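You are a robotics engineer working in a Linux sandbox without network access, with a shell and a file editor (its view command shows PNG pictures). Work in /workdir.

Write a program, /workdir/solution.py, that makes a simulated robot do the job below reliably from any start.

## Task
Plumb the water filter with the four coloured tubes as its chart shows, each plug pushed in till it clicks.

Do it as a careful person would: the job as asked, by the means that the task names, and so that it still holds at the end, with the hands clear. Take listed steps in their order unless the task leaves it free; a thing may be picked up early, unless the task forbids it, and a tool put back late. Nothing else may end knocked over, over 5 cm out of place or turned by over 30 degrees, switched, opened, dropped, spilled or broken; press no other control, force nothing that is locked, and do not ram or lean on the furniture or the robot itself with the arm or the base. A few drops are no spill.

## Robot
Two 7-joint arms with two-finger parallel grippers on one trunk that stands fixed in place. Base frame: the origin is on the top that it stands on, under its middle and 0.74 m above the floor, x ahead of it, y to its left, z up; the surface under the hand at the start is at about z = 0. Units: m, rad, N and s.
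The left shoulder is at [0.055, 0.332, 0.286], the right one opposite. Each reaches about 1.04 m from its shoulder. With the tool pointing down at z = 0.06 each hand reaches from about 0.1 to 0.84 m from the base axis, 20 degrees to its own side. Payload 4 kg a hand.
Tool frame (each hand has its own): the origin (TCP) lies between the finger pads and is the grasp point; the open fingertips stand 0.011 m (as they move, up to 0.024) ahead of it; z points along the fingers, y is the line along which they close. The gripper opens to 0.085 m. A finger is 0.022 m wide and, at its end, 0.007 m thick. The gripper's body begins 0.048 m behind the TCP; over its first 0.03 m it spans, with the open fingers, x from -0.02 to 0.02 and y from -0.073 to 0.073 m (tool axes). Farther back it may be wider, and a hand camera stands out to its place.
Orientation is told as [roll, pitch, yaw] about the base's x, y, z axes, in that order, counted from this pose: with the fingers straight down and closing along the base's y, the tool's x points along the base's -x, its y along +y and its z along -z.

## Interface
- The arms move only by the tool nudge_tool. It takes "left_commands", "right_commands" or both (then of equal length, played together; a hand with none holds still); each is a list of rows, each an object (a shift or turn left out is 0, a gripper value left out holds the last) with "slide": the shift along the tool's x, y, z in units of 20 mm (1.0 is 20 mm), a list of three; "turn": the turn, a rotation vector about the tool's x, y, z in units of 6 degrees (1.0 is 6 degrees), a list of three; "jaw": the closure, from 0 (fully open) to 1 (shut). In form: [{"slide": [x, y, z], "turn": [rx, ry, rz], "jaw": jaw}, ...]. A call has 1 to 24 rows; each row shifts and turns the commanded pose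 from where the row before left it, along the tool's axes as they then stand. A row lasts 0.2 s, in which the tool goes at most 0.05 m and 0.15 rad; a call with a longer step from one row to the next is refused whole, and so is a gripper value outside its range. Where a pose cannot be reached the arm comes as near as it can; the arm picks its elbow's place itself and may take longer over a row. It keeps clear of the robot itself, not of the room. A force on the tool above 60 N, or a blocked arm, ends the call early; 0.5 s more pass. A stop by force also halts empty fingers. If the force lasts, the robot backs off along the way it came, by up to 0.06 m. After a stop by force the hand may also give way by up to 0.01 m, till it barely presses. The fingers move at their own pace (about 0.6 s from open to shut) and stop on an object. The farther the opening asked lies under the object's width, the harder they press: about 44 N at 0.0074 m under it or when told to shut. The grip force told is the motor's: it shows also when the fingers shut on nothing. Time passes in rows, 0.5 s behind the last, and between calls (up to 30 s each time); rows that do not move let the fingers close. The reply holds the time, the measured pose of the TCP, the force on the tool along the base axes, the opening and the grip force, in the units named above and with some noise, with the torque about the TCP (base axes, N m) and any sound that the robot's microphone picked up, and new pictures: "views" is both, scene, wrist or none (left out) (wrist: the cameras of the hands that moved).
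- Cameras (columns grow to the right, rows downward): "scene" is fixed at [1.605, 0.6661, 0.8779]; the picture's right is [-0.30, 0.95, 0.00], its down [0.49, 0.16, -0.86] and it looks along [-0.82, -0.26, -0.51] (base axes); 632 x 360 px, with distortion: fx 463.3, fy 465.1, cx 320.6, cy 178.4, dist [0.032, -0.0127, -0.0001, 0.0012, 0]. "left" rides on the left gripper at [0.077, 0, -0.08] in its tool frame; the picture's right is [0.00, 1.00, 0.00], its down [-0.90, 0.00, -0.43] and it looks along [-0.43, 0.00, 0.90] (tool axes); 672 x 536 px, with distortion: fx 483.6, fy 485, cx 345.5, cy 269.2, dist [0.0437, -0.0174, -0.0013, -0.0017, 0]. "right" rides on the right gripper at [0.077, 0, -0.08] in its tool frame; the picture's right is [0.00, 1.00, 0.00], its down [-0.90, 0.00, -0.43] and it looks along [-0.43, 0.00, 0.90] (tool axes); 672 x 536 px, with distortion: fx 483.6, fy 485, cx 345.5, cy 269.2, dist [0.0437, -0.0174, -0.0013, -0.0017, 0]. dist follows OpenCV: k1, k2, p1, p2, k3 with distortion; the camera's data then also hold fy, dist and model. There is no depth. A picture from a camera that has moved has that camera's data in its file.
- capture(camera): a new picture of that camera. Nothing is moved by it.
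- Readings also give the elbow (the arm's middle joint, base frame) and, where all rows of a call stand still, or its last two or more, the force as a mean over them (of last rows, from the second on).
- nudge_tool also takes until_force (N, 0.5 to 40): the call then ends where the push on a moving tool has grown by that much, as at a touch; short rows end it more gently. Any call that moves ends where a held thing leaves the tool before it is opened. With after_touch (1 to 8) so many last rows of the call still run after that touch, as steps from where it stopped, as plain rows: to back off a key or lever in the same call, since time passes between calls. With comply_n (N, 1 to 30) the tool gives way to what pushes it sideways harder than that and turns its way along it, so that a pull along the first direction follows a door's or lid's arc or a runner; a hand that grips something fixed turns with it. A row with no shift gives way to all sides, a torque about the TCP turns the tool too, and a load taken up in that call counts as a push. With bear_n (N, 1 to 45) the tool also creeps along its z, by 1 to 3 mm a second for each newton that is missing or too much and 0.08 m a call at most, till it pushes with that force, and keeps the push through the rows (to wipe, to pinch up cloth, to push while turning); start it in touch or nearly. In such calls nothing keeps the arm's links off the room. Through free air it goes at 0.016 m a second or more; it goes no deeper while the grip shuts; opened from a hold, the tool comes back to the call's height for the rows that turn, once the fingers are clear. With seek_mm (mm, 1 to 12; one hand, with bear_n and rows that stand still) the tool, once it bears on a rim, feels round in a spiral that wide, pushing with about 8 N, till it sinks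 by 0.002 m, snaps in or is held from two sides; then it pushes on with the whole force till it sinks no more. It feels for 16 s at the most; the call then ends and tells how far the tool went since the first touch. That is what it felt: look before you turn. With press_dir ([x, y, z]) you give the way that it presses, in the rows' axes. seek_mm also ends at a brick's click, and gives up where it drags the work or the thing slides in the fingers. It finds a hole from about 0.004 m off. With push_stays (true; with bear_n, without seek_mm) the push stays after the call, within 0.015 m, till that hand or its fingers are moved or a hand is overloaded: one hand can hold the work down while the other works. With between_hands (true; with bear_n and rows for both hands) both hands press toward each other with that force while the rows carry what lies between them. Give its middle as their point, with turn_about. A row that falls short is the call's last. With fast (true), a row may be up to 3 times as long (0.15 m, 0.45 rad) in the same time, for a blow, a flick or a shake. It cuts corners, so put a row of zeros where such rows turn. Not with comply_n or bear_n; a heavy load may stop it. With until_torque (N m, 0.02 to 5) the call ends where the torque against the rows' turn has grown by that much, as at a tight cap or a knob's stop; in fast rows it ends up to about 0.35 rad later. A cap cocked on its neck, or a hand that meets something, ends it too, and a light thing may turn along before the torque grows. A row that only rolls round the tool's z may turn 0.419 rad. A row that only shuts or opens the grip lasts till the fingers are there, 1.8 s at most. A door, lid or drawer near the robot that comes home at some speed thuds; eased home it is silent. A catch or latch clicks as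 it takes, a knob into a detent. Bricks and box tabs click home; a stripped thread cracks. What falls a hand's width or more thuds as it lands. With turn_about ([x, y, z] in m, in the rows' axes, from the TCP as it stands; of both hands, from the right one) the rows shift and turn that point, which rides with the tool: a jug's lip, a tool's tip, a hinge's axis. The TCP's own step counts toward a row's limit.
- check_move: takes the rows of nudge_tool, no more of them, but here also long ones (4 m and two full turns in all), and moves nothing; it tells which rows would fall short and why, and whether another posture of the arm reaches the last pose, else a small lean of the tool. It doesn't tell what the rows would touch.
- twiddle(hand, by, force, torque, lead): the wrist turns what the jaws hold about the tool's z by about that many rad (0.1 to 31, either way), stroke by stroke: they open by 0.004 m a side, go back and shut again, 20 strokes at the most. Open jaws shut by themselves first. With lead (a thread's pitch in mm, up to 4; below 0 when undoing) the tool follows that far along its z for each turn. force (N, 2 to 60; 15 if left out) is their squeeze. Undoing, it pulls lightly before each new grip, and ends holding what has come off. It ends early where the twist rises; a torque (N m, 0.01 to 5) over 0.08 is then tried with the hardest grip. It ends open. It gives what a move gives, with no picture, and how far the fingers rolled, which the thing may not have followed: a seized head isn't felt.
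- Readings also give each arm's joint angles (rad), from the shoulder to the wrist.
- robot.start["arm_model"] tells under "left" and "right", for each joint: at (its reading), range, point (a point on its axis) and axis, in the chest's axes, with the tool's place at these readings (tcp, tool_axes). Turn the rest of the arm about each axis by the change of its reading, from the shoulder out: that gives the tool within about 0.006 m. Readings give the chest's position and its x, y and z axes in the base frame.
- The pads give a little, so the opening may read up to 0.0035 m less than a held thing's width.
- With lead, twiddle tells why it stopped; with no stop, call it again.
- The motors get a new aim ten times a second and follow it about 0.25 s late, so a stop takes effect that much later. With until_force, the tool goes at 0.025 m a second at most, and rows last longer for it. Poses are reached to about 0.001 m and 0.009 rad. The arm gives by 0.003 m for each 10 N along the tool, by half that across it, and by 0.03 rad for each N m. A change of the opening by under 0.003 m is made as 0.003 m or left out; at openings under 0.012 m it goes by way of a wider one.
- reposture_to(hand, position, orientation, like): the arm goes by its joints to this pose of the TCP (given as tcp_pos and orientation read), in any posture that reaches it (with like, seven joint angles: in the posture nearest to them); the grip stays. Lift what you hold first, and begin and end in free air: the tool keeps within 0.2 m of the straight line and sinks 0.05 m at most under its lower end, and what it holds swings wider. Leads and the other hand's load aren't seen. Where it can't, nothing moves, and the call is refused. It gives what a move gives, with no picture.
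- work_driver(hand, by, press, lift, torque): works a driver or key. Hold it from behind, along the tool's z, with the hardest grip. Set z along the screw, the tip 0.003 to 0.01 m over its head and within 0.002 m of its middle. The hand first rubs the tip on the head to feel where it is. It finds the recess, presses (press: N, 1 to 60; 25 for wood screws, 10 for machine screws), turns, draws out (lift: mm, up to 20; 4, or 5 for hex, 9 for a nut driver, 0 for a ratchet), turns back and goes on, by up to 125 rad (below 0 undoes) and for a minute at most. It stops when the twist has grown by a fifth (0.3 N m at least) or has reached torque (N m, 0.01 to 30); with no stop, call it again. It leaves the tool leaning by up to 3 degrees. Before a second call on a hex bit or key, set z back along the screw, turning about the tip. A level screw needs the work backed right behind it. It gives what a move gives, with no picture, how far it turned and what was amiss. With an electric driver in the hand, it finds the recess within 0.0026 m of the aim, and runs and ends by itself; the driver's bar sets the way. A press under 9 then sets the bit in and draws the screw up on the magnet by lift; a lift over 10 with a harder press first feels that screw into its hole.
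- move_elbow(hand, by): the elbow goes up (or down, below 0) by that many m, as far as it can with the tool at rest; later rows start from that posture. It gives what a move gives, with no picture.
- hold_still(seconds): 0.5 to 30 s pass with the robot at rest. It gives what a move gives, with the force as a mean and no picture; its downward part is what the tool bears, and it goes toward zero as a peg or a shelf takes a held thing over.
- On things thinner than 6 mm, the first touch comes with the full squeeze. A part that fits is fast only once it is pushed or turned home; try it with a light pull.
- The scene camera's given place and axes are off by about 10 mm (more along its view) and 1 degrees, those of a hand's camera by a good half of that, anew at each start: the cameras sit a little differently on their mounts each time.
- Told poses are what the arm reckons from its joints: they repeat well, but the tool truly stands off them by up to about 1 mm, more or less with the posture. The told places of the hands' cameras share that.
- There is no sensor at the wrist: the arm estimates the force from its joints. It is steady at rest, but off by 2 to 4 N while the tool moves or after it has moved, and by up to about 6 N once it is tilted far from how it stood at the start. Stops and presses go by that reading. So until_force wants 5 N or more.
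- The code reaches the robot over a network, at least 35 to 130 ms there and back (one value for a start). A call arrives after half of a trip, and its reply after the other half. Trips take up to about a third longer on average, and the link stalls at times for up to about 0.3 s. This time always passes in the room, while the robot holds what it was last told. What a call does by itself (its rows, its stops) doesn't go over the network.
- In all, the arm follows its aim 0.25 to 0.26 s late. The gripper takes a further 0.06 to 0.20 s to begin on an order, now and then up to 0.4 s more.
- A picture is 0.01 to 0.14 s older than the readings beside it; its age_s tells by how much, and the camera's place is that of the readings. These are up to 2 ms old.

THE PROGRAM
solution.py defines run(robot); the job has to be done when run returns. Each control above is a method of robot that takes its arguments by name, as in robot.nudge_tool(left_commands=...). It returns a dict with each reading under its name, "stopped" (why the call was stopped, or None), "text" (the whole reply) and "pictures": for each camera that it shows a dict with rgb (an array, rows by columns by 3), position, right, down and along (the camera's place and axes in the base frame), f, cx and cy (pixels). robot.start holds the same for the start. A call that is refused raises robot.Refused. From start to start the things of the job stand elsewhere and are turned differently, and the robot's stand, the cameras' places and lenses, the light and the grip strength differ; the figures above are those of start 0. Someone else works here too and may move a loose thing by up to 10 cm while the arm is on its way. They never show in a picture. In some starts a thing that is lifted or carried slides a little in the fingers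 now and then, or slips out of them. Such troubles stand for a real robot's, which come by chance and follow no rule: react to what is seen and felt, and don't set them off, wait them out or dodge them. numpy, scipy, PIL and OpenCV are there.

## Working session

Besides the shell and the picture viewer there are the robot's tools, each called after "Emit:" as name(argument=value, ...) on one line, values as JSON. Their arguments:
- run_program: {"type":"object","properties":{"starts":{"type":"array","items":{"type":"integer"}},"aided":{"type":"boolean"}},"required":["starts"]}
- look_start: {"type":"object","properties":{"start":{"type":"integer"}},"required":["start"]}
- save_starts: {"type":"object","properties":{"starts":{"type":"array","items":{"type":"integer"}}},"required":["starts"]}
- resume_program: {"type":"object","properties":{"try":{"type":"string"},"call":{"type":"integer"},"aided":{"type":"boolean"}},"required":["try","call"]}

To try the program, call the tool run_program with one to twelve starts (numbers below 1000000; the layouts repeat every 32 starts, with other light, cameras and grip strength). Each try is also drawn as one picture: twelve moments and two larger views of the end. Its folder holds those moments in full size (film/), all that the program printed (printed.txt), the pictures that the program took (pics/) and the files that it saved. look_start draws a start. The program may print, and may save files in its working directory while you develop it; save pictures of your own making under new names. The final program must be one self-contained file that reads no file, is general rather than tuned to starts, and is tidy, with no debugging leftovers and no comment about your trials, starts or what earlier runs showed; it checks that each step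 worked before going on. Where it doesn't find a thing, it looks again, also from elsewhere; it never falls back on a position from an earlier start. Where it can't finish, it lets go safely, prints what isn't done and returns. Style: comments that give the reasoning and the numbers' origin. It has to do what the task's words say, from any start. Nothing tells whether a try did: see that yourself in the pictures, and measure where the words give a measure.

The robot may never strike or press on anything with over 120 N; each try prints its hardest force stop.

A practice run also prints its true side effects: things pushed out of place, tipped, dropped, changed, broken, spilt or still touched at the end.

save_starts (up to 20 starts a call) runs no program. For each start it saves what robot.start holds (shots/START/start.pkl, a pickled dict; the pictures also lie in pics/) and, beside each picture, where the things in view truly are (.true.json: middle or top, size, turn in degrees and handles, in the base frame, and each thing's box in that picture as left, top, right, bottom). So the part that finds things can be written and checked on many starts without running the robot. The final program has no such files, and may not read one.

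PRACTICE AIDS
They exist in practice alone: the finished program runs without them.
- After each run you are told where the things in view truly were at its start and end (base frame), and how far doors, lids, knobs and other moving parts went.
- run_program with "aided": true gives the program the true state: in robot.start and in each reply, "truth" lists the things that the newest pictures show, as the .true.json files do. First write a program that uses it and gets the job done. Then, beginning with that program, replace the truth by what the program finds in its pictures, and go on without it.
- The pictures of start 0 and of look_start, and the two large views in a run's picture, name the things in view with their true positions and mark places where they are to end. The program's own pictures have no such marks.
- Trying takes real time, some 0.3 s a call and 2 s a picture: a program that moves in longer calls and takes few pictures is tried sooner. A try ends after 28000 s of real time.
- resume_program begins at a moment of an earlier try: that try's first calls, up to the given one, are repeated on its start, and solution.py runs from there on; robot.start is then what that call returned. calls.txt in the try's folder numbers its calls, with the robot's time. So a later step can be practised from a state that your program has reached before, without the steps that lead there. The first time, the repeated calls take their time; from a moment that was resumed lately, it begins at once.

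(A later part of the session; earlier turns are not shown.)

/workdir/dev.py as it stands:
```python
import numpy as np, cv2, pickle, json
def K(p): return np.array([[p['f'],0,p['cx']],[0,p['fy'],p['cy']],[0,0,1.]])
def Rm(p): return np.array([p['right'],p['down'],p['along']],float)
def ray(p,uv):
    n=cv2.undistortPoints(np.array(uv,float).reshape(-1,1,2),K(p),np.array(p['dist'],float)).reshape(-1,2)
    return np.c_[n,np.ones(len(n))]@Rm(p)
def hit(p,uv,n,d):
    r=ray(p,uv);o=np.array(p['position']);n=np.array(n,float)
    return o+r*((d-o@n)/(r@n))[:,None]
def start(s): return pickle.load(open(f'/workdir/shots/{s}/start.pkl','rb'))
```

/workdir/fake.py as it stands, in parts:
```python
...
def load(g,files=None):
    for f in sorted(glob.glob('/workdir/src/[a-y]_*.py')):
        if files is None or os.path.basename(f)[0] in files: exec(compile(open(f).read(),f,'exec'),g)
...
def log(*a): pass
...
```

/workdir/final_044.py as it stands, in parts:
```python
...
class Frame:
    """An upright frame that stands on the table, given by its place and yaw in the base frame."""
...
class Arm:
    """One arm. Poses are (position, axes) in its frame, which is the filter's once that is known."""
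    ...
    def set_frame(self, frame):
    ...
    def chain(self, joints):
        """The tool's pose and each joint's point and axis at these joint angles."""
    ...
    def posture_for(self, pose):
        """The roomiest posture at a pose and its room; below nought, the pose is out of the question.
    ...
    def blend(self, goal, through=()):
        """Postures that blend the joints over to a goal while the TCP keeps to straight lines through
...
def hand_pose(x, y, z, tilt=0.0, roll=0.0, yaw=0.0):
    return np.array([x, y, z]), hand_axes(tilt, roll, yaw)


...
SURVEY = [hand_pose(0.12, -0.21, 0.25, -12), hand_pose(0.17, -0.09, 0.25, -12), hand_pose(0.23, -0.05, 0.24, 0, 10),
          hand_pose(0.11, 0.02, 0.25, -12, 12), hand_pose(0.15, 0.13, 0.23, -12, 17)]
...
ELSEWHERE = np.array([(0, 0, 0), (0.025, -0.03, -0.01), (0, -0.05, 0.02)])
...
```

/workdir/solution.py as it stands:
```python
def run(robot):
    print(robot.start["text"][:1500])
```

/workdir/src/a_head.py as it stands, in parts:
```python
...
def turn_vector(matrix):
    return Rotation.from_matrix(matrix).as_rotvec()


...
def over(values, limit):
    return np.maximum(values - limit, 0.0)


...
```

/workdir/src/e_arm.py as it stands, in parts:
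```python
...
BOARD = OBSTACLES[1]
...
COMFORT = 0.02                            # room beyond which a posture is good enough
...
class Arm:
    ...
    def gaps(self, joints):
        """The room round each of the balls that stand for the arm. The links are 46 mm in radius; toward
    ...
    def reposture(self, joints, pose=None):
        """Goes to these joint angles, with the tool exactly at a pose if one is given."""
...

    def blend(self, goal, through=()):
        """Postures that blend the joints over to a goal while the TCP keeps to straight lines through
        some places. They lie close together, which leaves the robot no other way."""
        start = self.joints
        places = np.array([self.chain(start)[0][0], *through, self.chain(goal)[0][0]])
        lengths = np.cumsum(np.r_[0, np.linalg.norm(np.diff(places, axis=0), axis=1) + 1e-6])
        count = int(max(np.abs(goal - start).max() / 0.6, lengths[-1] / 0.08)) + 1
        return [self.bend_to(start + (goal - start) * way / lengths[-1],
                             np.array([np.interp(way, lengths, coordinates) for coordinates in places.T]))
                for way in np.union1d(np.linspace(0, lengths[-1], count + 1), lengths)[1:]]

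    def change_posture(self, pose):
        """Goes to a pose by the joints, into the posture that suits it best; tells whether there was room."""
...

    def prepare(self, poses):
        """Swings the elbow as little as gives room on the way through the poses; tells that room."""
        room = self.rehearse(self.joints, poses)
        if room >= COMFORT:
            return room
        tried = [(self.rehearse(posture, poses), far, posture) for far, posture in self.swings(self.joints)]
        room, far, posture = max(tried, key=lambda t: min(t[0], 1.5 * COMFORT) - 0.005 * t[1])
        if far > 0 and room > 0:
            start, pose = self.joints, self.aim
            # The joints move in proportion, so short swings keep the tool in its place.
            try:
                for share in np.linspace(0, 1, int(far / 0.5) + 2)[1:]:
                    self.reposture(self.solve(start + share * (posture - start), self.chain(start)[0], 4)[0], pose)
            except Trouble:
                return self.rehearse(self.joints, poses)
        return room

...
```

View /workdir/runs/047_start253/film.png

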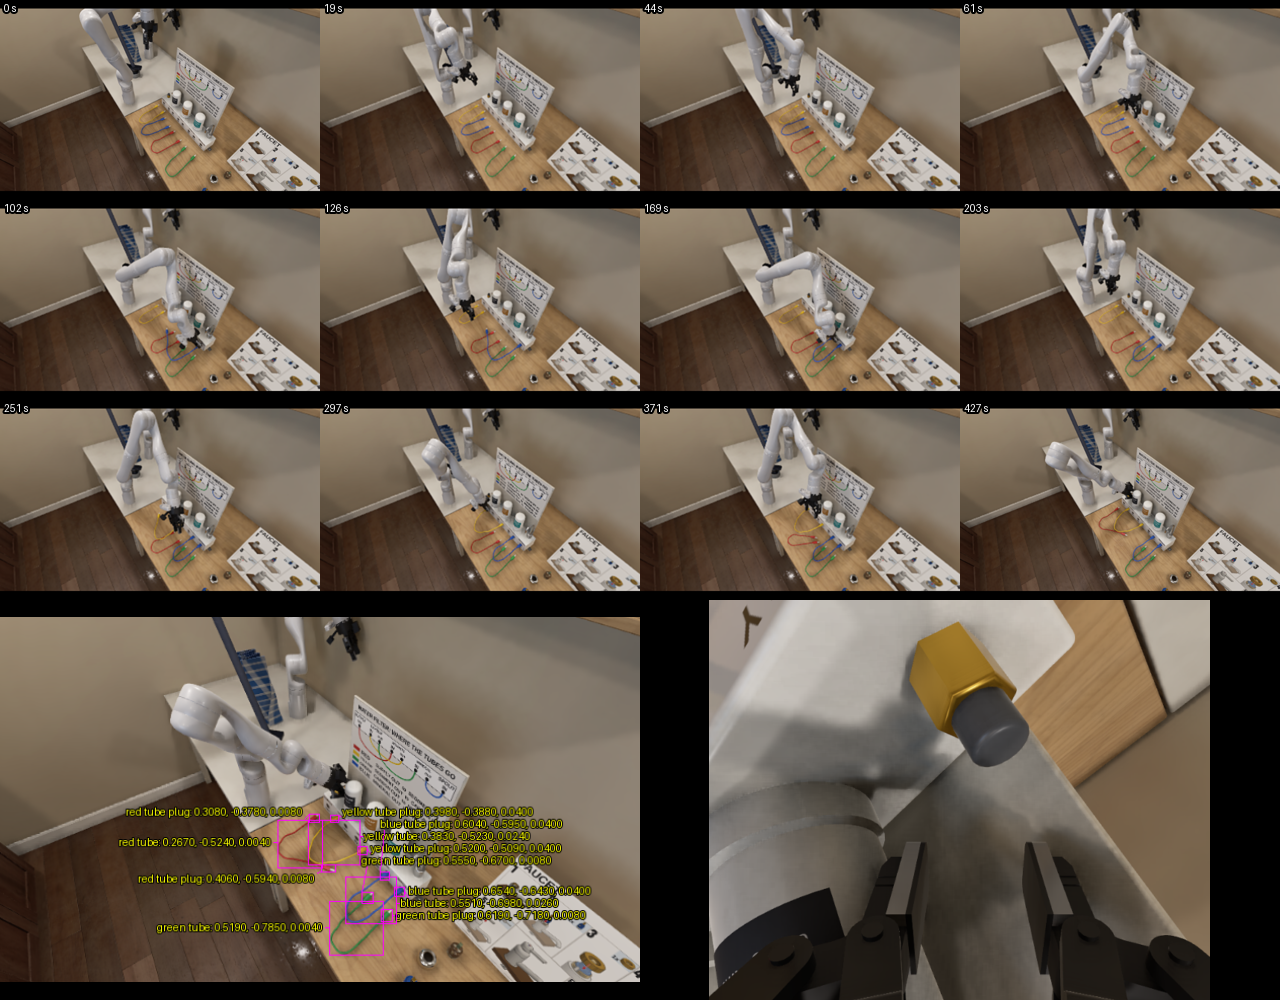

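Emit:
resume_program(try="045_start253", call=252)

```text
start 253: the program ran to its end; ended at 423 s after 0 calls; force stops 0; side effects: none; picture: runs/048_start253/film.png
truly, at the start (base frame, m): red tube middle [0.401, -0.67, 0.004]; red tube plug middle [0.461, -0.567, 0.008], turned -50.0 degrees; red tube plug middle [0.513, -0.628, 0.008], turned -49.0 degrees; yellow tube middle [0.256, -0.463, 0.004]; yellow tube plug middle [0.299, -0.352, 0.008], turned -41.0 degrees; yellow tube plug middle [0.36, -0.404, 0.008], turned -40.0 degrees; green tube middle [0.519, -0.785, 0.004]; green tube plug middle [0.555, -0.67, 0.008], turned -37.0 degrees; green tube plug middle [0.619, -0.718, 0.008], turned -37.0 degrees; blue tube middle [0.306, -0.563, 0.004]; blue tube plug middle [0.375, -0.465, 0.008], turned -55.0 degrees; blue tube plug middle [0.421, -0.53, 0.008], turned -55.0 degrees
truly, at the end (base frame, m): red tube middle [0.267, -0.524, 0.004]; red tube plug middle [0.308, -0.378, 0.008], turned -36.0 degrees; red tube plug middle [0.406, -0.594, 0.008], turned -100.0 degrees; yellow tube middle [0.383, -0.523, 0.024]; yellow tube plug middle [0.398, -0.388, 0.04], turned -45.0 degrees; yellow tube plug middle [0.52, -0.509, 0.04], turned -45.0 degrees; green tube middle [0.519, -0.785, 0.004]; green tube plug middle [0.555, -0.67, 0.008], turned -37.0 degrees; green tube plug middle [0.619, -0.718, 0.008], turned -37.0 degrees; blue tube middle [0.551, -0.698, 0.026]; blue tube plug middle [0.604, -0.595, 0.04], turned -46.0 degrees; blue tube plug middle [0.654, -0.643, 0.04], turned -45.0 degrees
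clock: 422.9
left_tcp_pos: [0.3639, 0.2568, 0.3903]
left_orientation: [-0.131, -0.483, 0.032]
left_contact_force: [-0.5, 2.1, -0.5]
left_torque: [-0.33, -0.05, -0.05]
left_width: 0.0852
left_gripper_force: 0.1
left_joint angles: [1.253, -0.501, 0.513, 2.002, 0.511, 1.161, 2.297]
left_elbow: [0.0038, 0.521, 0.6571]
right_tcp_pos: [0.2884, -0.4133, 0.0922]
right_orientation: [0.129, -0.346, 0.74]
right_contact_force: [0.0, 0.8, -2.3]
right_torque: [0.0, -0.02, 0.04]
right_width: 0.0336
right_gripper_force: 0.1
right_joint angles: [1.475, -0.656, 2.014, 2.463, 0.499, 0.473, -2.22]
right_elbow: [0.05, -0.582, 0.623]
right joints allow a turn about the tool's z of: [2.094, -6.283]
chest position: [-0.0001, 0.0, 0.2858]
chest axes: [[1.0, 0.0, 0.0], [0.0, 1.0, 0.0], [0.0, 0.0, 1.0]]
```

Emit:
save_starts(starts=[253])

```text
shots/253: start.pkl, pics/000_scene.true.json, pics/000_right.true.json, pics/000_left.true.json
```

```bash
cd /workdir && cp final_044.py solution.py && sed -n 1,60p t_open.py
```

```text
from fake import *
import fake,os
from t_opt import true_shelf
R=pickle.load(open('rough.pkl','rb')); rng=np.random.default_rng(1)
FING=np.array([(x,s*y,z) for x in(-.011,.011) for s in(1,-1) for y0,y1,z in((.0425,.05,.011),(.0425,.055,0),(.0425,.058,-.01),(.0425,.062,-.02),(.0425,.066,-.03),(.0425,.07,-.04),(0,.073,-.048)) for y in np.linspace(y0,y1,5)])
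def board(a,q):
    p,A=a.chain(q)[0]; c=p+FING@A.T
    d=np.maximum(np.array([-.101,-.218,0])-c,c-np.array([-.091,.218,.501]))
    return (np.linalg.norm(np.maximum(d,0),axis=1)+np.minimum(d.max(1),0)).min()
out=[]
for n in (list(map(int,sys.argv[2:])) or sorted(R)):
    r=Fake(n); r.st['text']=''; r.st['stopped']=None
    arms=[Arm(r,x) for x in('left','right')]; [a.set_frame(Frame(*R[n])) for a in arms]
    def la(*arms):
        f=Frame(*(r.frame.numbers+float(sys.argv[1])*rng.normal(size=3)*(1,1,2)))
        for a in arms: a.set_frame(f); a.doubt=0.01
    fake.look_again=la
    side='left' if r.frame.numbers[1]>0 else 'right'; t=r.f[side]; Q=[t.joints]; old=r.reposture_to
    def rp(hand,**k):
        o=old(hand,**k)
        if hand==side: Q.append(r.q[hand])
        return o
    r.reposture_to=rp; t0=time.time(); get_ready(arms)
    path=[q for a,b in zip(Q,Q[1:]) for q in np.linspace(a,b,5)]
    S=[true_shelf(t,q) for q in path]; B=[board(t,q) for q in path]
    tilt=max(np.degrees(np.arccos(-t.chain(q)[0][1][2,2])) for q in path if t.chain(q)[0][0][0]<0.0 or q is path[0])
    if len(sys.argv)==3:
        for q in Q: print(t.chain(q)[0][0],np.degrees(turn_vector(t.chain(q)[0][1]@t.chain(Q[0])[0][1].T)).round(1),q.round(2),"%.3f %.3f"%(true_shelf(t,q),board(t,q)))
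    out.append((min(S)-min(S[0],.03),min(B)-min(B[0],.015),n,t.pose[0].round(2),'shelf %.3f %.3f board %.3f %.3f'%(S[0],min(S),B[0],min(B)),'tilt %.0f'%tilt,len(Q),'swing %.1f'%max(abs(q[0]-Q[0][0]) for q in Q),'%.1fs'%(time.time()-t0)))
for k in (0,1):
    for o in sorted(out,key=lambda o:o[k])[:12]: print(*o[2:])
    print()
print(max(o[6] for o in out),sorted(o[5] for o in out)[::10])
```

```bash
cd /workdir && cat fake.py | head -90; cat > t_253.py <<'E'
import pickle,types,numpy as np
exec(open('final_044.py').read())
np.set_printoptions(precision=3,suppress=True,linewidth=150)
st=pickle.load(open('shots/253/start.pkl','rb'))
r=types.SimpleNamespace(start=st)
a=Arm(r,'right'); a.set_frame(Frame(0.50605,-0.48535,3.92966))
a.wrist_middle=a.posture_for(hand_pose(0.1,0.0,0.1,20))[0][6]; print(a.wrist_middle)
q=np.array([1.475, -0.656, 2.014, 2.463, 0.499, 0.473, -2.22])
a.reading=dict(st); a.reading['right_joint angles']=q
print(a.limits.T)
print('start',a.chain(q)[0][0],a.room(q))
qs=np.array([1.667, -0.723, 1.897, 2.555, -0.162, -0.077, -2.56]); print('stop',a.chain(qs)[0][0])
for sh in ELSEWHERE:
  pose=SURVEY[0][0]+sh,SURVEY[0][1]
  goal,room=a.posture_for(pose); print('goal',goal,room)
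  for j in a.blend(goal): print(j,a.chain(j)[0][0],a.chain(j)[0][1][:,2],'%.3f'%a.room(j))
E
python t_253.py
```

```text
# kinematic stand-in for the robot, for testing the motion planning offline
import sys,time,os,pickle,glob
import numpy as np
def load(g,files=None):
    for f in sorted(glob.glob('/workdir/src/[a-y]_*.py')):
        if files is None or os.path.basename(f)[0] in files: exec(compile(open(f).read(),f,'exec'),g)
load(globals())
def log(*a): pass
from dev import start
np.set_printoptions(precision=3,suppress=True,linewidth=200)
LOC={**pickle.load(open('/workdir/loc0.pkl','rb')),**pickle.load(open('/workdir/loc1.pkl','rb'))}
TRUE=pickle.load(open('/workdir/trueframes.pkl','rb'))
def frame_for(n): return Frame(*TRUE[n%32])
class Fake:
    class Refused(Exception): pass
    def __init__(s,n):
        s.start=start(n); s.st=dict(s.start); s.frame=frame_for(n)
        s.k={d:Arm(s,d) for d in('left','right')}; s.f={d:Arm(s,d) for d in('left','right')}
        for a in s.f.values(): a.set_frame(s.frame)
        s.q={d:s.k[d].joints for d in s.k}; s.aim={d:s.k[d].pose for d in s.k}; s.log=[]; s.calls=0; s.reposts=0
    def reply(s):
        s.st=dict(s.st); s.calls+=1
        for d in s.k:
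            p,A=s.k[d].chain(s.q[d])[0]
            s.st[d+'_tcp_pos']=list(p); s.st[d+'_orientation']=list(Rotation.from_matrix(A@TOOL_DOWN).as_euler('xyz')); s.st[d+'_joint angles']=list(s.q[d])
        return s.st
    def nudge_tool(s,left_commands=None,right_commands=None,**k):
        d='left' if left_commands else 'right'
        for r in left_commands or right_commands:
            p,A=s.aim[d]; s.aim[d]=(p+A@np.array(r.get('slide',[0,0,0]))*0.02,A@turn(np.array(r.get('turn',[0,0,0]))*np.radians(6)))
            s.q[d]=np.clip(s.k[d].solve(s.q[d],s.aim[d],4)[0],*s.k[d].limits.T); s.log.append(s.f[d].room(s.q[d]))
        return s.reply()
    def reposture_to(s,hand,position,orientation,like):
        s.aim[hand]=(np.array(position),Rotation.from_euler('xyz',orientation).as_matrix()@TOOL_DOWN); s.reposts+=1
        q=s.k[hand].solve(np.array(like),s.aim[hand],5)[0]
        for t in np.linspace(s.q[hand],q,5): s.log.append(s.f[hand].room(t))
        s.q[hand]=q; return s.reply()
-1.3384032383464697
[[-3.054 -2.199 -3.054  0.3   -3.054 -2.042 -3.054]
 [ 3.054  2.199  3.054  2.531  3.054  2.042  3.054]]
start [ 0.102 -0.205  0.092] 0.009432500000000017
stop [-0.057 -0.177  0.151]
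goal [-0.119 -0.03   0.063  2.111  0.188  1.186 -2.253] 0.08643178420034858
[ 2.967 -1.713  2.09   2.471 -1.271 -1.982 -2.343] [ 0.011 -0.224 -0.072] [ 0.17   0.571 -0.803] -0.062
[-1.22   1.313  1.022  2.471  2.345 -1.818 -0.188] [ 0.158 -0.242  0.133] [-0.924  0.253 -0.286] 0.008
[ 0.307 -0.156  0.464  2.348  0.276  0.858 -2.4  ] [ 0.116 -0.209  0.211] [ 0.057  0.156 -0.986] 0.038
[-0.119 -0.03   0.063  2.111  0.188  1.186 -2.253] [ 0.12 -0.21  0.25] [ 0.208  0.    -0.978] 0.086
goal [-0.132 -0.112  0.062  2.221  0.197  1.157 -2.251] 0.06982280291634685
[ 2.684 -1.09   1.37   2.471 -2.144 -1.812 -2.369] [ 0.056 -0.24   0.142] [ 0.272  0.405 -0.873] 0.008
[-1.342  1.281  0.826  2.471  2.305 -1.739  0.493] [ 0.151 -0.233  0.141] [-0.932  0.307 -0.192] 0.008
[ 0.284 -0.228  0.47   2.418  0.279  0.853 -2.371] [ 0.134 -0.231  0.203] [ 0.036  0.136 -0.99 ] 0.021
[-0.132 -0.112  0.062  2.221  0.197  1.157 -2.251] [ 0.145 -0.24   0.24 ] [ 0.208 -0.    -0.978] 0.070
goal [-0.002 -0.154  0.047  2.147  0.169  1.294 -2.364] 0.08850201998993751
[ 0.188  1.531 -0.796  2.133 -2.297 -1.982 -2.708] [ 0.128 -0.242  0.107] [ 0.787  0.616 -0.038] -0.066
[-1.911  1.603  0.68   2.471  2.343 -1.373  0.943] [ 0.141 -0.318  0.089] [-0.872  0.479 -0.101] 0.008
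[ 0.381 -0.276  0.446  2.356  0.249  0.978 -2.458] [ 0.116 -0.246  0.226] [ 0.018  0.112 -0.994] 0.036
[-0.002 -0.154  0.047  2.147  0.169  1.294 -2.364] [ 0.12 -0.26  0.27] [ 0.208  0.    -0.978] 0.089
```

```bash
cd /workdir && cat > t_jump.py <<'E'
import glob,re,sys,numpy as np
rows=[];n=0;cases=[]
for f in sorted(glob.glob('runs/0*/log.txt')):
    if int(f[5:8])<int(sys.argv[1]): continue
    prev=None
    for l in open(f):
        m=re.match(r'   \. (\d+) t(\d+) (\S+) p (\[.*?\]).* q (\[.*?\]) room (\S+)',l)
        if not m: continue
        q=np.array(eval(m[5]));p=np.array(eval(m[4]))
        if prev is not None and m[3]=='repost' and int(m[2])>60:
            n+=1; rows.append((np.abs(q-prev).max(),f,m[1],m[2],prev,q,pp,p))
        prev=q;pp=p
rows.sort(key=lambda r:-r[0]); print(n,np.percentile([r[0] for r in rows],[50,90,99,99.9]))
for r in rows[:14]: print('%.2f'%r[0],*r[1:])
E
python t_jump.py 30; cat t_post.py
```

```text
766 [0.22   0.395  1.1735 2.5352]
2.78 runs/046_start253/log.txt 106 177 [ 2.05 -0.75  1.7   2.39  1.32  1.23 -2.91] [-0.24  0.7   1.83  2.47  1.97 -1.55 -0.65] [  88.8 -112.2  131.9] [ 231.7 -106.   189.2]
2.46 runs/046_start253/log.txt 107 185 [-0.24  0.7   1.83  2.47  1.97 -1.55 -0.65] [ 0.5   0.    0.5   2.29  0.47  0.91 -2.48] [ 231.7 -106.   189.2] [ 109.7 -177.4  210.4]
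2.26 runs/046_start253/log.txt 187 320 [ 1.89 -0.56  2.47  2.19  0.42 -0.02 -2.08] [-0.29  0.44  0.21  2.33 -0.24 -0.43 -1.74] [ 62.7  52.7 131. ] [ 92.   79.  163.2]
2.19 runs/037_start186/log.txt 145 258 [ 2.24 -0.44  2.88  2.28  0.32 -0.27 -2.  ] [ 0.13  0.48  0.69  2.22 -0.29 -0.16 -1.74] [ 83.4  66.9 151.1] [105.6  88.3 177. ]
1.33 runs/034_start158/log.txt 103 174 [ 0.68  0.56  1.13  1.9   1.74 -0.85 -0.83] [ 0.72  0.68  1.03  2.39  0.41 -1.03  0.27] [205.7 -35.9 242. ] [181.4 -21.3 244.3]
1.33 runs/037_start186/log.txt 285 505 [-1.18  0.25 -0.39  2.   -0.59  0.55 -0.76] [-0.28  0.33  0.14  1.7   0.26  1.02 -2.09] [118.1  42.3 246.2] [110.2  19.6 250. ]
1.28 runs/037_start186/log.txt 282 494 [-1.21  0.49 -0.96  2.18 -1.2  -0.74 -0.55] [-1.7   0.83 -1.1   2.45  0.08 -0.81 -1.12] [141.9 107.  234.5] [134.4  85.6 238.1]
1.18 runs/034_start158/log.txt 106 184 [ 0.86  0.48  0.94  2.02  0.63  0.16 -0.17] [-0.18  0.44 -0.01  1.53 -0.06  0.88  1.01] [134.    5.9 248.6] [110.3  19.6 250.2]
1.17 runs/033_start126/log.txt 5 480 [ 0.41  0.69  1.06  1.93  1.24 -0.78 -0.36] [ 0.7   0.93  1.09  2.26  0.07 -0.94  0.28] [142.  107.8 235.6] [133.9  86.3 238.8]
1.12 runs/033_start126/log.txt 4 475 [ 0.36  0.97  1.35  1.24  1.98 -1.3  -1.48] [ 0.41  0.69  1.06  1.93  1.24 -0.78 -0.36] [149.5 130.3 230.4] [142.  107.8 235.6]
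1.12 runs/033_start126/log.txt 8 489 [ 0.65  0.47  0.75  1.92  0.64  0.27 -0.1 ] [-0.18  0.44 -0.01  1.52 -0.07  0.89  1.02] [118.   42.1 246.3] [110.1  20.4 250.5]
1.10 runs/037_start186/log.txt 281 490 [-1.18  0.85 -1.28  1.51 -1.95 -1.4   0.55] [-1.21  0.49 -0.96  2.18 -1.2  -0.74 -0.55] [150.7 129.  230.5] [141.9 107.  234.5]
1.08 runs/034_start158/log.txt 102 170 [ 0.74  0.96  1.42  1.2   2.25 -1.5  -1.91] [ 0.68  0.56  1.13  1.9   1.74 -0.85 -0.83] [229.9 -49.6 240.2] [205.7 -35.9 242. ]
0.96 runs/037_start186/log.txt 284 500 [-1.96  0.91 -1.35  2.28 -0.11 -0.19 -0.74] [-1.18  0.25 -0.39  2.   -0.59  0.55 -0.76] [126.1  63.4 242. ] [118.1  42.3 246.2]
from fake import *
import os
rows=[]
R=pickle.load(open('rough.pkl','rb')) if os.path.exists('rough.pkl') else {}
for n in sorted(map(int,os.listdir('shots'))):
    r=Fake(n)
    if n not in R:
        fr=locate_filter(r.start['pictures']['scene']); R[n]=None if fr is None else fr.numbers
    side='left' if r.frame.numbers[1]>0 else 'right'; a=r.f[side]; (p,A),pts,h=a.chain(a.joints)
    lo=pts[3]+np.linspace(0,1,30)[:,None]*(pts[5]-pts[3])
    shelf=np.linalg.norm(np.maximum(np.c_[lo[:,0]+.22,.792-lo[:,2]],0),axis=1).min()-0.046
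    e=r.frame.from_base(Frame(*R[n]).to_base(np.array([-0.09,-0.22,0])))-(-0.09,-0.22,0) if R[n] is not None else np.full(3,np.nan)
    if side=='left': rows.append((p[1],n,side[0],p.round(3),a.joints.round(2),'elb',pts[3].round(2),'shelf %.3f'%shelf,'err',e[:2].round(3)))
    else: rows.append((9+p[1],n,side[0],p.round(3),a.joints.round(2),'elb',pts[3].round(2),'shelf %.3f'%shelf,'err',e[:2].round(3)))
pickle.dump(R,open('rough.pkl','wb'))
for r in sorted(rows,key=lambda r:r[0]): print(*r[1:])
```

```bash
cd /workdir && rm -rf src_v4 && cp -r src src_v4 && cat > t_cases.py <<'E'
# joint states from logged runs at which a survey began or went on askew
import glob,re,pickle,numpy as np
cases=[]
for f in sorted(glob.glob('runs/0*/log.txt')):
    if int(f[5:8])<22: continue
    n=int(re.search(r'start(\d+)',f)[1]); fr=None; L=[]
    for l in open(f):
        if l.startswith('CAL'): fr=list(map(float,l.split()[1:4]))
        m=re.match(r'   \. (\d+) t(\d+) (\S+) p (\[.*?\]).* w (\S+) q (\[.*?\]) room (\S+)',l)
        if m and fr and int(m[2])>70: L.append((np.array(eval(m[4])),np.array(eval(m[6])),float(m[5]),m[3]))
    for (p,q,w,what),nx in zip(L,L[1:]):
        if p[2]>84 and ((0.03<w<0.04 and nx[0][2]>p[2]+15) or (p[2]>200 and w>0.08 and (q[1]<0 or q[5]<0) and what!='repost')):
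            cases.append((n,fr,q,p))
pickle.dump(cases,open('cases.pkl','wb')); print(len(cases),sum(c[2][1]<0 for c in cases),sum(c[2][5]<0 for c in cases))
E
python t_cases.py
cat > t_blend.py <<'E'
from fake import *
import types
C=pickle.load(open('cases.pkl','rb')); mode=sys.argv[1]; rng=np.random.default_rng(0)
C=[c for c in C if (c[2][1]<0 or (c[2][5]<0 and c[3][2]>200))==(mode=='askew')]
C=[C[i] for i in rng.permutation(len(C))[:int(sys.argv[2])]]
C.append((253,(0.50605,-0.48535,3.92966),np.array([1.475, -0.656, 2.014, 2.463, 0.499, 0.473, -2.22]),np.array([102,-205,92])))
out=[];t0=time.time()
for n,fr,q,p in C:
    st=start(n%32); a=Arm(types.SimpleNamespace(start=st),'left' if fr[1]>0 else 'right'); a.set_frame(Frame(*fr))
    a.wrist_middle=a.posture_for(hand_pose(0.1,0.0,0.1,20))[0][6]
    a.reading=dict(st); a.reading[a.side+'_joint angles']=q
    Q=[q]
    def rp(j,pose=None): Q.append(j); a.reading[a.side+'_joint angles']=j
    a.reposture=rp
    k=0 if p[1]<-30 else -1
    if p[2]>200: k=int(np.argmin([np.linalg.norm(s[0]-p/1000) for s in SURVEY])); k=k-1 if k else 1
    pose=SURVEY[k][0]+ELSEWHERE[rng.integers(3)],SURVEY[k][1]
    ok=a.change_posture(pose)
    if not ok: out.append((0,0,0,0,0,0,0,n,q,p)); continue
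    path=[x for u,v in zip(Q,Q[1:]) for x in np.linspace(u,v,7)]
    P=[a.chain(x)[0] for x in path]; d=P[-1][0]-P[0][0]
    dev=max(np.linalg.norm(x[0]-P[0][0]-np.clip((x[0]-P[0][0])@d/(d@d),0,1)*d) for x in P)
    tips=[x[0][2]+0.024*x[1][2,2] for x in P]
    out.append((1,max(np.abs(u-v).max() for u,v in zip(Q,Q[1:])),min(a.gaps(x).min() for x in path),dev,min(tips)-min(tips[0],tips[-1]),max(np.degrees(np.arccos(-x[1][2,2])) for x in P),len(Q)-1,n,q,p))
G=[o for o in out if o[0]]
print(len(G),'of',len(out),'%.2fs each'%((time.time()-t0)/len(out)))
for k,name,s in((1,'jump',-1),(2,'gap',1),(3,'dev',-1),(4,'dip',1),(5,'tilt',-1),(6,'steps',-1)):
    v=np.array([o[k] for o in G]); print(name,'median %.3f'%np.median(v),'worst',np.sort(v*s)[:8]*s)
if len(sys.argv)>3:
    for o in out:
        if not o[0]: print(*o[7:])
print(out[-1][:7])
E
python t_blend.py askew 200; python t_blend.py plain 100
```

```text
751 52 164
122 of 185 0.04s each
jump median 1.271 worst [4.39  3.184 3.164 2.917 2.907 2.903 2.896 2.798]
gap median 0.044 worst [-0.032 -0.026 -0.022 -0.022 -0.015 -0.008 -0.007 -0.006]
dev median 0.075 worst [0.465 0.455 0.392 0.319 0.295 0.255 0.246 0.24 ]
dip median -0.023 worst [-0.254 -0.095 -0.092 -0.078 -0.074 -0.073 -0.073 -0.072]
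tilt median 74.059 worst [132.101 123.848 122.499 112.681  92.812  91.572  90.553  86.491]
steps median 5.000 worst [6 5 5 5 5 5 5 5]
(0, 0, 0, 0, 0, 0, 0)
83 of 101 0.03s each
jump median 0.458 worst [4.442 0.999 0.975 0.927 0.739 0.689 0.616 0.609]
gap median 0.033 worst [-0.04  -0.001  0.006  0.009  0.011  0.011  0.016  0.016]
dev median 0.005 worst [0.496 0.029 0.028 0.023 0.021 0.015 0.013 0.013]
dip median 0.000 worst [-0.077 -0.002 -0.002 -0.002 -0.    -0.     0.     0.   ]
tilt median 20.706 worst [136.949  64.514  50.428  48.762  47.91   45.795  43.859  37.47 ]
steps median 3.000 worst [7 4 4 4 4 4 4 4]
(1, np.float64(4.441960479506809), np.float64(-0.04), np.float64(0.49614147775103873), np.float64(-0.07726502564908808), np.float64(136.94865253620168), 4)
```

```bash
cd /workdir && python - <<'E'
p='src/e_arm.py'; s=open(p).read()
a=s.index('    def blend(self, goal'); b=s.index('    def prepare(self')
new='''    def ease(self, joints, pose, weights, reach):
        """The posture within reach (rad) of some joint angles that best joins room with nearness to them
        and to a pose. A metre of missing room weighs 200 and a joint's rad 2; weights are those of the
        pose's three shifts and three turns."""
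        def errors(guess):
            position, axes = self.chain(guess)[0]
            miss = np.r_[position - pose[0], turn_vector(axes @ pose[1].T)]
            return np.r_[weights * miss, 200 * over(COMFORT, self.gaps(guess)), 2 * (guess - start)]

        start = np.clip(joints, *(self.limits + (0.04, -0.04)).T)
        bounds = np.clip([start - reach, start + reach], *(self.limits + (0.039, -0.039)).T)
        return least_squares(errors, start, bounds=bounds).x

    def creep(self, pose):
        """A short step in a tight place, in which the elbow swings and the hand leans to gain room; tells
        how far the joints went. The weights rate 1 mm off the place like 15 mm of room or 6 degrees of
        lean. Steps of 0.25 rad keep the tool within 2 mm of its line."""
        stiff = 30 + 2000 * over(BOARD[1, 2] + 0.01, pose[0][2])      # fingers beside the board can lean less
        start = self.joints
        joints = self.ease(start, pose, (3000, 3000, 3000, stiff, stiff, 300), 0.25)
        self.reposture(joints)
        return np.abs(joints - start).max()

    def blend(self, goal, through=()):
        """Postures that blend the joints over to a goal while the TCP keeps to straight lines through
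        some places. They lie close together, which leaves the robot no other way. The hand's lean
        weighs little: near a limit or a straight wrist, holding it would throw the joints about."""
        start = self.joints
        places = np.array([self.chain(start)[0][0], *through, self.chain(goal)[0][0]])
        lengths = np.cumsum(np.r_[0, np.linalg.norm(np.diff(places, axis=0), axis=1) + 1e-6])
        count = int(max(np.abs(goal - start).max() / 0.4, lengths[-1] / 0.08)) + 1
        postures = []
        for way in np.union1d(np.linspace(0, lengths[-1], count + 1), lengths)[1:-1]:
            joints = start + (goal - start) * way / lengths[-1]
            place = np.array([np.interp(way, lengths, coordinates) for coordinates in places.T])
            postures.append(self.ease(joints, (place, self.chain(joints)[0][1]), (100, 100, 100, 2, 2, 2), 0.6))
        return postures + [goal]

    def change_posture(self, pose):
        """Goes to a pose by the joints, into the posture that suits it best, if there is room all the way.
        Tells whether there was."""
        goal, room = self.posture_for(pose)
        if room <= 0:
            return False
        postures, least = self.blend(goal), self.floor - 0.004
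        for before, after in zip([self.joints, *postures], postures):
            if np.abs(after - before).max() > 0.8 or min(map(self.room, np.linspace(before, after, 6))) < least:
                return False
        for joints in postures[:-1]:
            self.reposture(joints)
        self.reposture(goal, pose)
        return True

'''
open(p,'w').write(s[:a]+new+s[b:])
E
python t_blend.py askew 200 v; python t_blend.py plain 100 v
```

```text
70 of 185 0.19s each
jump median 0.480 worst [0.792 0.781 0.758 0.757 0.751 0.718 0.683 0.662]
gap median 0.062 worst [0.007 0.01  0.012 0.013 0.014 0.018 0.018 0.018]
dev median 0.009 worst [0.029 0.023 0.02  0.018 0.018 0.017 0.017 0.017]
dip median 0.000 worst [-0.004 -0.002 -0.002 -0.001 -0.    -0.    -0.    -0.   ]
tilt median 24.509 worst [51.385 51.253 51.083 50.988 50.788 50.523 50.467 50.249]
steps median 6.000 worst [7 7 7 7 7 7 7 7]
126 [ 0.81  1.09  1.62  1.19  2.06 -1.62 -1.9 ] [254.8 -79.5 230.1]
126 [ 0.75  0.98  1.71  1.54  1.94 -1.72 -1.51] [169.7 -90.2 249.8]
126 [ 1.15  0.78  1.81  1.9   2.17 -1.51 -1.52] [ 119.3 -210.2  249.5]
126 [ 1.1   0.95  1.95  1.9   2.07 -1.71 -1.41] [ 120.5 -210.2  249.2]
126 [ 0.75  1.13  1.73  1.2   1.99 -1.69 -1.81] [229.6 -50.1 239.6]
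126 [ 1.16  0.78  1.8   1.9   2.18 -1.5  -1.54] [ 120.6 -209.7  250.4]
126 [ 1.14  0.83  1.85  1.9   2.14 -1.56 -1.49] [ 119.8 -209.7  249.9]
126 [ 0.61  0.87  1.56  1.57  2.01 -1.4  -1.35] [110.3  19.3 250. ]
126 [ 0.59  0.81  1.47  1.56  2.09 -1.33 -1.4 ] [109.5  20.  250.5]
186 [ 2.24 -0.44  2.88  2.28  0.32 -0.27 -2.  ] [ 83.4  66.9 151.1]
126 [ 0.74  1.12  1.7   1.2   2.   -1.68 -1.81] [229.9 -49.4 240.5]
126 [ 0.75  1.    1.73  1.53  1.93 -1.74 -1.51] [169.3 -89.3 250.2]
117 [ 1.74 -0.76  2.06  2.28  2.22  0.87 -2.94] [152.6 114.8 162.2]
104 [-1.44  0.55 -1.79  2.08 -2.53 -1.46  0.19] [ 119.7 -209.5  249.4]
126 [ 0.75  0.96  1.69  1.54  1.96 -1.7  -1.52] [169.9 -90.3 250.2]
126 [ 0.75  0.98  1.7   1.52  1.96 -1.72 -1.53] [170.6 -89.8 248.9]
126 [ 0.6   1.    1.73  1.57  1.89 -1.55 -1.3 ] [110.7  19.5 250. ]
126 [ 0.8   1.15  1.72  1.19  1.98 -1.69 -1.87] [255.  -79.7 230.5]
126 [ 0.75  0.91  1.61  1.53  2.02 -1.64 -1.56] [169.3 -89.6 249. ]
126 [ 1.11  0.93  1.93  1.9   2.09 -1.68 -1.43] [ 120.7 -209.3  249.4]
126 [ 0.76  0.86  1.56  1.54  2.06 -1.58 -1.57] [169.9 -91.  250.7]
126 [ 0.6   0.97  1.68  1.55  1.92 -1.52 -1.32] [110.5  20.9 249.6]
104 [-1.45  0.74 -1.64  1.86 -2.3  -1.6   0.42] [169.7 -90.2 250.3]
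126 [ 0.6   0.92  1.62  1.56  1.98 -1.46 -1.34] [109.5  19.4 249.8]
126 [ 0.58  1.06  1.8   1.55  1.83 -1.64 -1.28] [109.3  20.1 249.7]
126 [ 1.15  0.82  1.85  1.91  2.15 -1.55 -1.5 ] [ 119.7 -209.9  250.4]
126 [ 0.76  0.9   1.6   1.54  2.03 -1.62 -1.56] [169.3 -90.3 250.7]
126 [ 1.17  0.73  1.77  1.9   2.21 -1.45 -1.56] [ 119.2 -209.8  250.9]
125 [ 2.14 -1.01  1.75  2.35  1.52  1.44 -2.59] [ 80.2 -76.8  91.3]
158 [ 0.74  0.77  1.4   1.53  2.17 -1.47 -1.65] [170.4 -89.9 249.3]
126 [ 0.76  0.87  1.72  1.66  2.03 -1.46 -1.35] [109.9 -30.2 270.6]
126 [ 1.18  0.69  1.72  1.9   2.24 -1.41 -1.6 ] [ 120.2 -209.8  249.7]
126 [ 0.75  1.05  1.6   1.2   2.1  -1.6  -1.84] [230.4 -49.9 240.9]
126 [ 0.74  1.13  1.73  1.19  1.98 -1.7  -1.8 ] [230.5 -49.9 239.5]
126 [ 1.12  0.91  1.92  1.9   2.1  -1.66 -1.44] [ 120.2 -210.3  250.6]
126 [ 0.76  0.87  1.57  1.54  2.05 -1.59 -1.57] [169.9 -90.2 250.2]
126 [ 0.6   0.96  1.68  1.55  1.92 -1.52 -1.32] [109.7  20.3 250.4]
126 [ 0.91  0.87  1.7   1.6   2.07 -1.65 -1.6 ] [ 169.9 -139.8  270. ]
126 [ 1.1   0.93  1.94  1.9   2.08 -1.69 -1.43] [ 120.7 -210.   251.1]
108 [ 2.17 -0.91  2.61  1.31  0.11  0.95 -1.78] [ 34.5 148.   98.1]
126 [ 0.81  1.09  1.62  1.2   2.07 -1.62 -1.9 ] [255.2 -79.8 229.8]
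117 [ 2.17 -0.58  2.83  2.16  0.34 -0.39 -2.  ] [ 78.6 139.9 151.7]
126 [ 0.83  0.93  1.62  1.54  2.   -1.62 -1.62] [ 195.9 -119.6  239.3]
186 [ 1.85 -0.61  2.4   2.12  0.31  0.13 -1.98] [ 61.1  45.9 124.7]
126 [ 0.84  0.99  1.71  1.56  1.94 -1.7  -1.58] [ 195.2 -120.8  241. ]
104 [-1.83  0.9  -1.84  1.95 -2.14 -1.44  0.58] [231.  -50.1 240.8]
126 [ 0.87  1.02  1.66  1.27  2.14 -1.63 -1.87] [229.6 -99.4 259.7]
126 [ 1.33  0.8   1.95  1.93  2.2  -1.57 -1.6 ] [ 120.2 -259.7  269.8]
253 [ 1.89 -0.56  2.47  2.19  0.42 -0.02 -2.08] [ 62.7  52.7 131. ]
126 [ 0.75  1.05  1.59  1.2   2.11 -1.6  -1.85] [230.7 -50.7 240.2]
108 [ 2.03 -0.6   2.65  2.1   0.21 -0.23 -1.83] [ 80.5 141.  150.8]
126 [ 0.6   0.84  1.51  1.56  2.06 -1.36 -1.38] [110.1  19.1 250. ]
126 [ 0.6   0.99  1.71  1.56  1.9  -1.54 -1.31] [109.6  19.  250.3]
126 [ 0.6   0.98  1.7   1.55  1.9  -1.54 -1.31] [110.3  20.4 250.5]
125 [ 1.96 -0.78  2.35  1.81  0.31  0.68 -2.01] [34.3 27.8 96.5]
104 [-1.88  0.77 -1.73  1.96 -2.23 -1.28  0.68] [229.7 -50.4 239.9]
126 [ 0.75  0.98  1.7   1.53  1.95 -1.72 -1.53] [170.4 -89.8 249.2]
117 [ 1.89 -0.91  2.25  1.53  0.71  1.06 -1.97] [155.6  98.6  94.3]
126 [ 1.11  0.92  1.93  1.9   2.09 -1.67 -1.44] [ 119.3 -209.8  250.1]
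126 [ 0.59  0.99  1.71  1.55  1.9  -1.56 -1.31] [110.1  19.5 249.4]
126 [ 0.61  0.92  1.62  1.56  1.98 -1.45 -1.34] [109.8  19.2 249.9]
186 [ 1.98 -0.76  2.4   1.8   0.23  0.67 -1.94] [37.9 24.7 98.2]
126 [ 1.24  0.86  1.84  1.91  2.12 -1.54 -1.58] [ 144.5 -240.6  240.4]
126 [ 0.87  1.04  1.69  1.26  2.11 -1.66 -1.86] [ 229.7 -100.1  259.3]
117 [ 1.72 -0.65  2.34  2.01  0.98  0.29 -2.38] [154.6 106.3 128.7]
126 [ 0.59  0.99  1.71  1.56  1.89 -1.56 -1.3 ] [110.5  19.8 250.6]
104 [-1.42  0.88 -1.77  1.86 -2.22 -1.74  0.29] [169.1 -90.6 250.7]
117 [ 1.79 -0.83  2.27  1.86  0.56  0.25 -2.12] [ 55.4 143.1 125.4]
126 [ 0.74  1.    1.48  1.2   2.19 -1.54 -1.88] [230.2 -49.7 240.1]
104 [-1.42  0.87 -1.76  1.86 -2.23 -1.73  0.3 ] [169.1 -90.  250. ]
126 [ 1.11  0.92  1.94  1.91  2.08 -1.68 -1.42] [ 119.7 -210.5  250.4]
126 [ 1.11  0.92  1.92  1.9   2.09 -1.67 -1.44] [ 120.9 -209.9  249.7]
126 [ 0.6   0.98  1.7   1.56  1.9  -1.54 -1.31] [109.7  19.9 249.9]
126 [ 1.2   0.96  1.93  1.91  2.05 -1.67 -1.52] [ 145.5 -239.8  241.1]
158 [ 0.74  0.96  1.42  1.2   2.25 -1.5  -1.91] [229.9 -49.6 240.2]
126 [ 0.75  0.87  1.56  1.52  2.06 -1.6  -1.58] [169.6 -89.6 250.1]
104 [-1.34  0.72 -1.91  2.09 -2.45 -1.6  -0.02] [ 119.7 -210.   250.1]
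126 [ 0.74  1.12  1.7   1.19  2.01 -1.68 -1.82] [229.9 -50.  239.9]
126 [ 0.75  0.95  1.67  1.53  1.97 -1.69 -1.53] [169.9 -90.3 249.7]
104 [-1.44  0.56 -1.81  2.08 -2.52 -1.47  0.17] [ 119.4 -209.9  250. ]
126 [ 0.7   0.93  1.62  1.6   1.97 -1.42 -1.39] [135.8  -9.2 239.4]
126 [ 0.75  1.07  1.62  1.2   2.08 -1.62 -1.84] [230.  -50.1 239.7]
126 [ 0.75  1.14  1.74  1.2   1.97 -1.7  -1.8 ] [229.8 -50.6 238.6]
126 [ 0.81  1.01  1.47  1.2   2.2  -1.53 -1.96] [255.3 -80.4 230.1]
126 [ 0.6   0.88  1.57  1.56  2.01 -1.41 -1.35] [109.7  19.2 250.2]
126 [ 0.74  1.13  1.73  1.2   1.98 -1.7  -1.8 ] [230.3 -49.3 239.2]
126 [ 1.16  0.79  1.82  1.9   2.16 -1.52 -1.52] [ 120.2 -210.2  250.1]
126 [ 0.75  0.83  1.5   1.53  2.1  -1.54 -1.6 ] [170.  -90.  249.8]
126 [ 0.75  1.02  1.52  1.2   2.16 -1.56 -1.88] [230.4 -49.7 239.7]
126 [ 0.74  1.18  1.82  1.2   1.91 -1.76 -1.78] [229.5 -50.4 239.3]
104 [-1.2   1.01 -1.52  1.5  -1.78 -1.61  0.49] [149.6 130.7 230.3]
104 [-1.76  1.04 -1.96  1.95 -2.05 -1.61  0.46] [230.2 -50.2 239.3]
126 [ 0.74  1.12  1.71  1.19  2.   -1.68 -1.81] [230.6 -49.7 239.4]
126 [ 0.69  1.02  1.74  1.6   1.88 -1.53 -1.35] [134.1  -8.7 239.7]
125 [ 1.88 -0.57  2.46  2.19  0.4  -0.02 -2.05] [ 63.   53.6 129.5]
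126 [ 0.6   0.88  1.57  1.56  2.   -1.42 -1.35] [110.4  19.5 250. ]
126 [ 0.74  0.97  1.7   1.53  1.96 -1.72 -1.52] [168.9 -89.  249.8]
104 [-1.76  1.04 -1.96  1.96 -2.05 -1.6   0.46] [230.5 -50.4 240. ]
126 [ 1.32  0.83  1.99  1.93  2.18 -1.61 -1.57] [ 119.5 -260.   270.2]
158 [ 1.19  0.63  1.67  1.9   2.29 -1.34 -1.65] [ 120.1 -210.5  250. ]
104 [-1.46  0.73 -1.62  1.86 -2.31 -1.58  0.44] [171.3 -89.6 249.5]
126 [ 0.75  0.97  1.7   1.53  1.96 -1.71 -1.53] [169.5 -89.9 250.1]
126 [ 0.74  0.81  1.47  1.53  2.13 -1.52 -1.62] [169.6 -89.6 250.2]
253 [ 1.95 -0.78  2.34  1.8   0.32  0.68 -2.03] [34.  27.4 97.4]
126 [ 0.76  0.84  1.69  1.65  2.06 -1.43 -1.37] [110.1 -29.8 270. ]
126 [ 0.75  1.07  1.62  1.2   2.08 -1.62 -1.84] [230.5 -49.6 240.7]
126 [ 0.75  1.05  1.58  1.19  2.12 -1.59 -1.86] [229.9 -49.  239.1]
126 [ 0.92  0.84  1.67  1.6   2.09 -1.62 -1.61] [ 170.2 -140.9  270.8]
126 [ 1.12  0.9   1.92  1.9   2.1  -1.64 -1.45] [ 119.9 -210.   250.5]
126 [ 0.7   0.82  1.49  1.61  2.09 -1.29 -1.44] [134.9 -10.6 240.6]
126 [ 0.76  0.96  1.68  1.53  1.97 -1.69 -1.53] [169.9 -89.7 249.4]
126 [ 0.74  1.13  1.72  1.19  1.99 -1.7  -1.81] [230.3 -49.4 239.9]
108 [ 1.83 -0.8   2.35  1.82  0.22  0.27 -1.83] [ 58.1 144.1 124.7]
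117 [ 2.04 -0.99  2.31  1.33  0.42  0.97 -1.99] [ 32.9 146.1  98.9]
126 [ 0.7   0.94  1.64  1.6   1.96 -1.44 -1.39] [135.3 -10.5 240.4]
(1, np.float64(0.5919393269139466), np.float64(0.08643178575625518), np.float64(0.005531110802647557), np.float64(0.0), np.float64(21.10001183071189), 5)
100 of 101 0.09s each
jump median 0.361 worst [0.61  0.607 0.521 0.512 0.498 0.492 0.491 0.49 ]
gap median 0.032 worst [0.006 0.006 0.008 0.009 0.009 0.009 0.01  0.011]
dev median 0.003 worst [0.024 0.016 0.015 0.013 0.013 0.009 0.009 0.008]
dip median 0.000 worst [0. 0. 0. 0. 0. 0. 0. 0.]
tilt median 20.706 worst [76.793 50.428 48.762 43.859 41.061 37.47  36.703 36.664]
steps median 4.000 worst [10  8  6  6  6  6  6  6]
126 [ 0.88  1.12  1.44  1.82  2.33 -1.33 -1.57] [  33.8 -145.5   96.2]
(1, np.float64(0.6096117252567181), np.float64(0.10797886797542852), np.float64(0.006782487127026397), np.float64(0.0), np.float64(21.10001183071189), 5)
```

```bash
cd /workdir && python - <<'E'
p='src/e_arm.py'; s=open(p).read()
a=s.index('    def blend(self, goal'); b=s.index('    def change_posture(self')
new='''    def blend(self, goal, through=()):
        """Postures that blend the joints over to a goal while the TCP keeps near straight lines through
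        some places. They lie close together, which leaves the robot no other way. Each is eased from
        half way between its neighbours, a few times over, so that the chain of them stays smooth."""
        start = self.joints
        corners = np.array([self.chain(start)[0][0], *through, self.chain(goal)[0][0]])
        lengths = np.cumsum(np.r_[0, np.linalg.norm(np.diff(corners, axis=0), axis=1) + 1e-6])
        count = int(max(np.abs(goal - start).max() / 0.3, lengths[-1] / 0.06)) + 1
        places = np.array([np.interp(np.linspace(0, lengths[-1], count + 1), lengths, c) for c in corners.T]).T
        postures = np.linspace(start, goal, count + 1)
        for firm in FIRM:
            for n in range(1, count):
                joints = (postures[n - 1] + postures[n + 1]) / 2
                postures[n] = self.ease(joints, (places[n], self.chain(joints)[0][1]), (firm, firm, firm, LEAN, LEAN, LEAN), 0.3)
        return postures[1:]

'''
open(p,'w').write(s[:a]+new+s[b:])
E
sed -i 's/^C=pickle.load(open(.cases/import fake; fake.FIRM=eval(os.environ.get("FIRM","(5,10,20,40)")); fake.LEAN=float(os.environ.get("LEAN",0))\n&/' t_blend.py
(FIRM="(5,10,20,40)" python t_blend.py askew 80 > /tmp/o1 &  FIRM="(20,20,20,20)" python t_blend.py askew 80 > /tmp/o2; wait; cat /tmp/o1 /tmp/o2)
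```

```text
71 of 81 0.67s each
jump median 0.393 worst [0.8   0.742 0.741 0.713 0.71  0.708 0.708 0.699]
gap median 0.019 worst [0.007 0.008 0.009 0.01  0.011 0.011 0.011 0.012]
dev median 0.008 worst [0.036 0.029 0.029 0.029 0.026 0.026 0.026 0.025]
dip median 0.000 worst [-0.008 -0.006 -0.004 -0.004 -0.004 -0.003 -0.003 -0.003]
tilt median 44.532 worst [51.414 50.673 50.309 50.146 50.027 49.906 49.809 49.541]
steps median 9.000 worst [10 10 10 10 10 10 10 10]
(1, np.float64(0.3213978965437202), np.float64(0.09889235472915772), np.float64(0.0022965216505214004), np.float64(0.0), np.float64(21.10001183071189), 7)
73 of 81 0.69s each
jump median 0.386 worst [0.789 0.777 0.569 0.54  0.515 0.506 0.505 0.494]
gap median 0.019 worst [0.007 0.008 0.014 0.015 0.015 0.015 0.015 0.016]
dev median 0.009 worst [0.103 0.079 0.035 0.027 0.027 0.026 0.026 0.026]
dip median -0.000 worst [-0.011 -0.01  -0.01  -0.01  -0.009 -0.007 -0.006 -0.006]
tilt median 44.388 worst [50.626 50.23  49.952 49.57  49.541 49.503 49.31  49.101]
steps median 9.000 worst [10 10 10 10 10 10 10 10]
(1, np.float64(0.31135247081892337), np.float64(0.09889235472915772), np.float64(0.002387195016281413), np.float64(0.0), np.float64(21.10001183071189), 7)
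```

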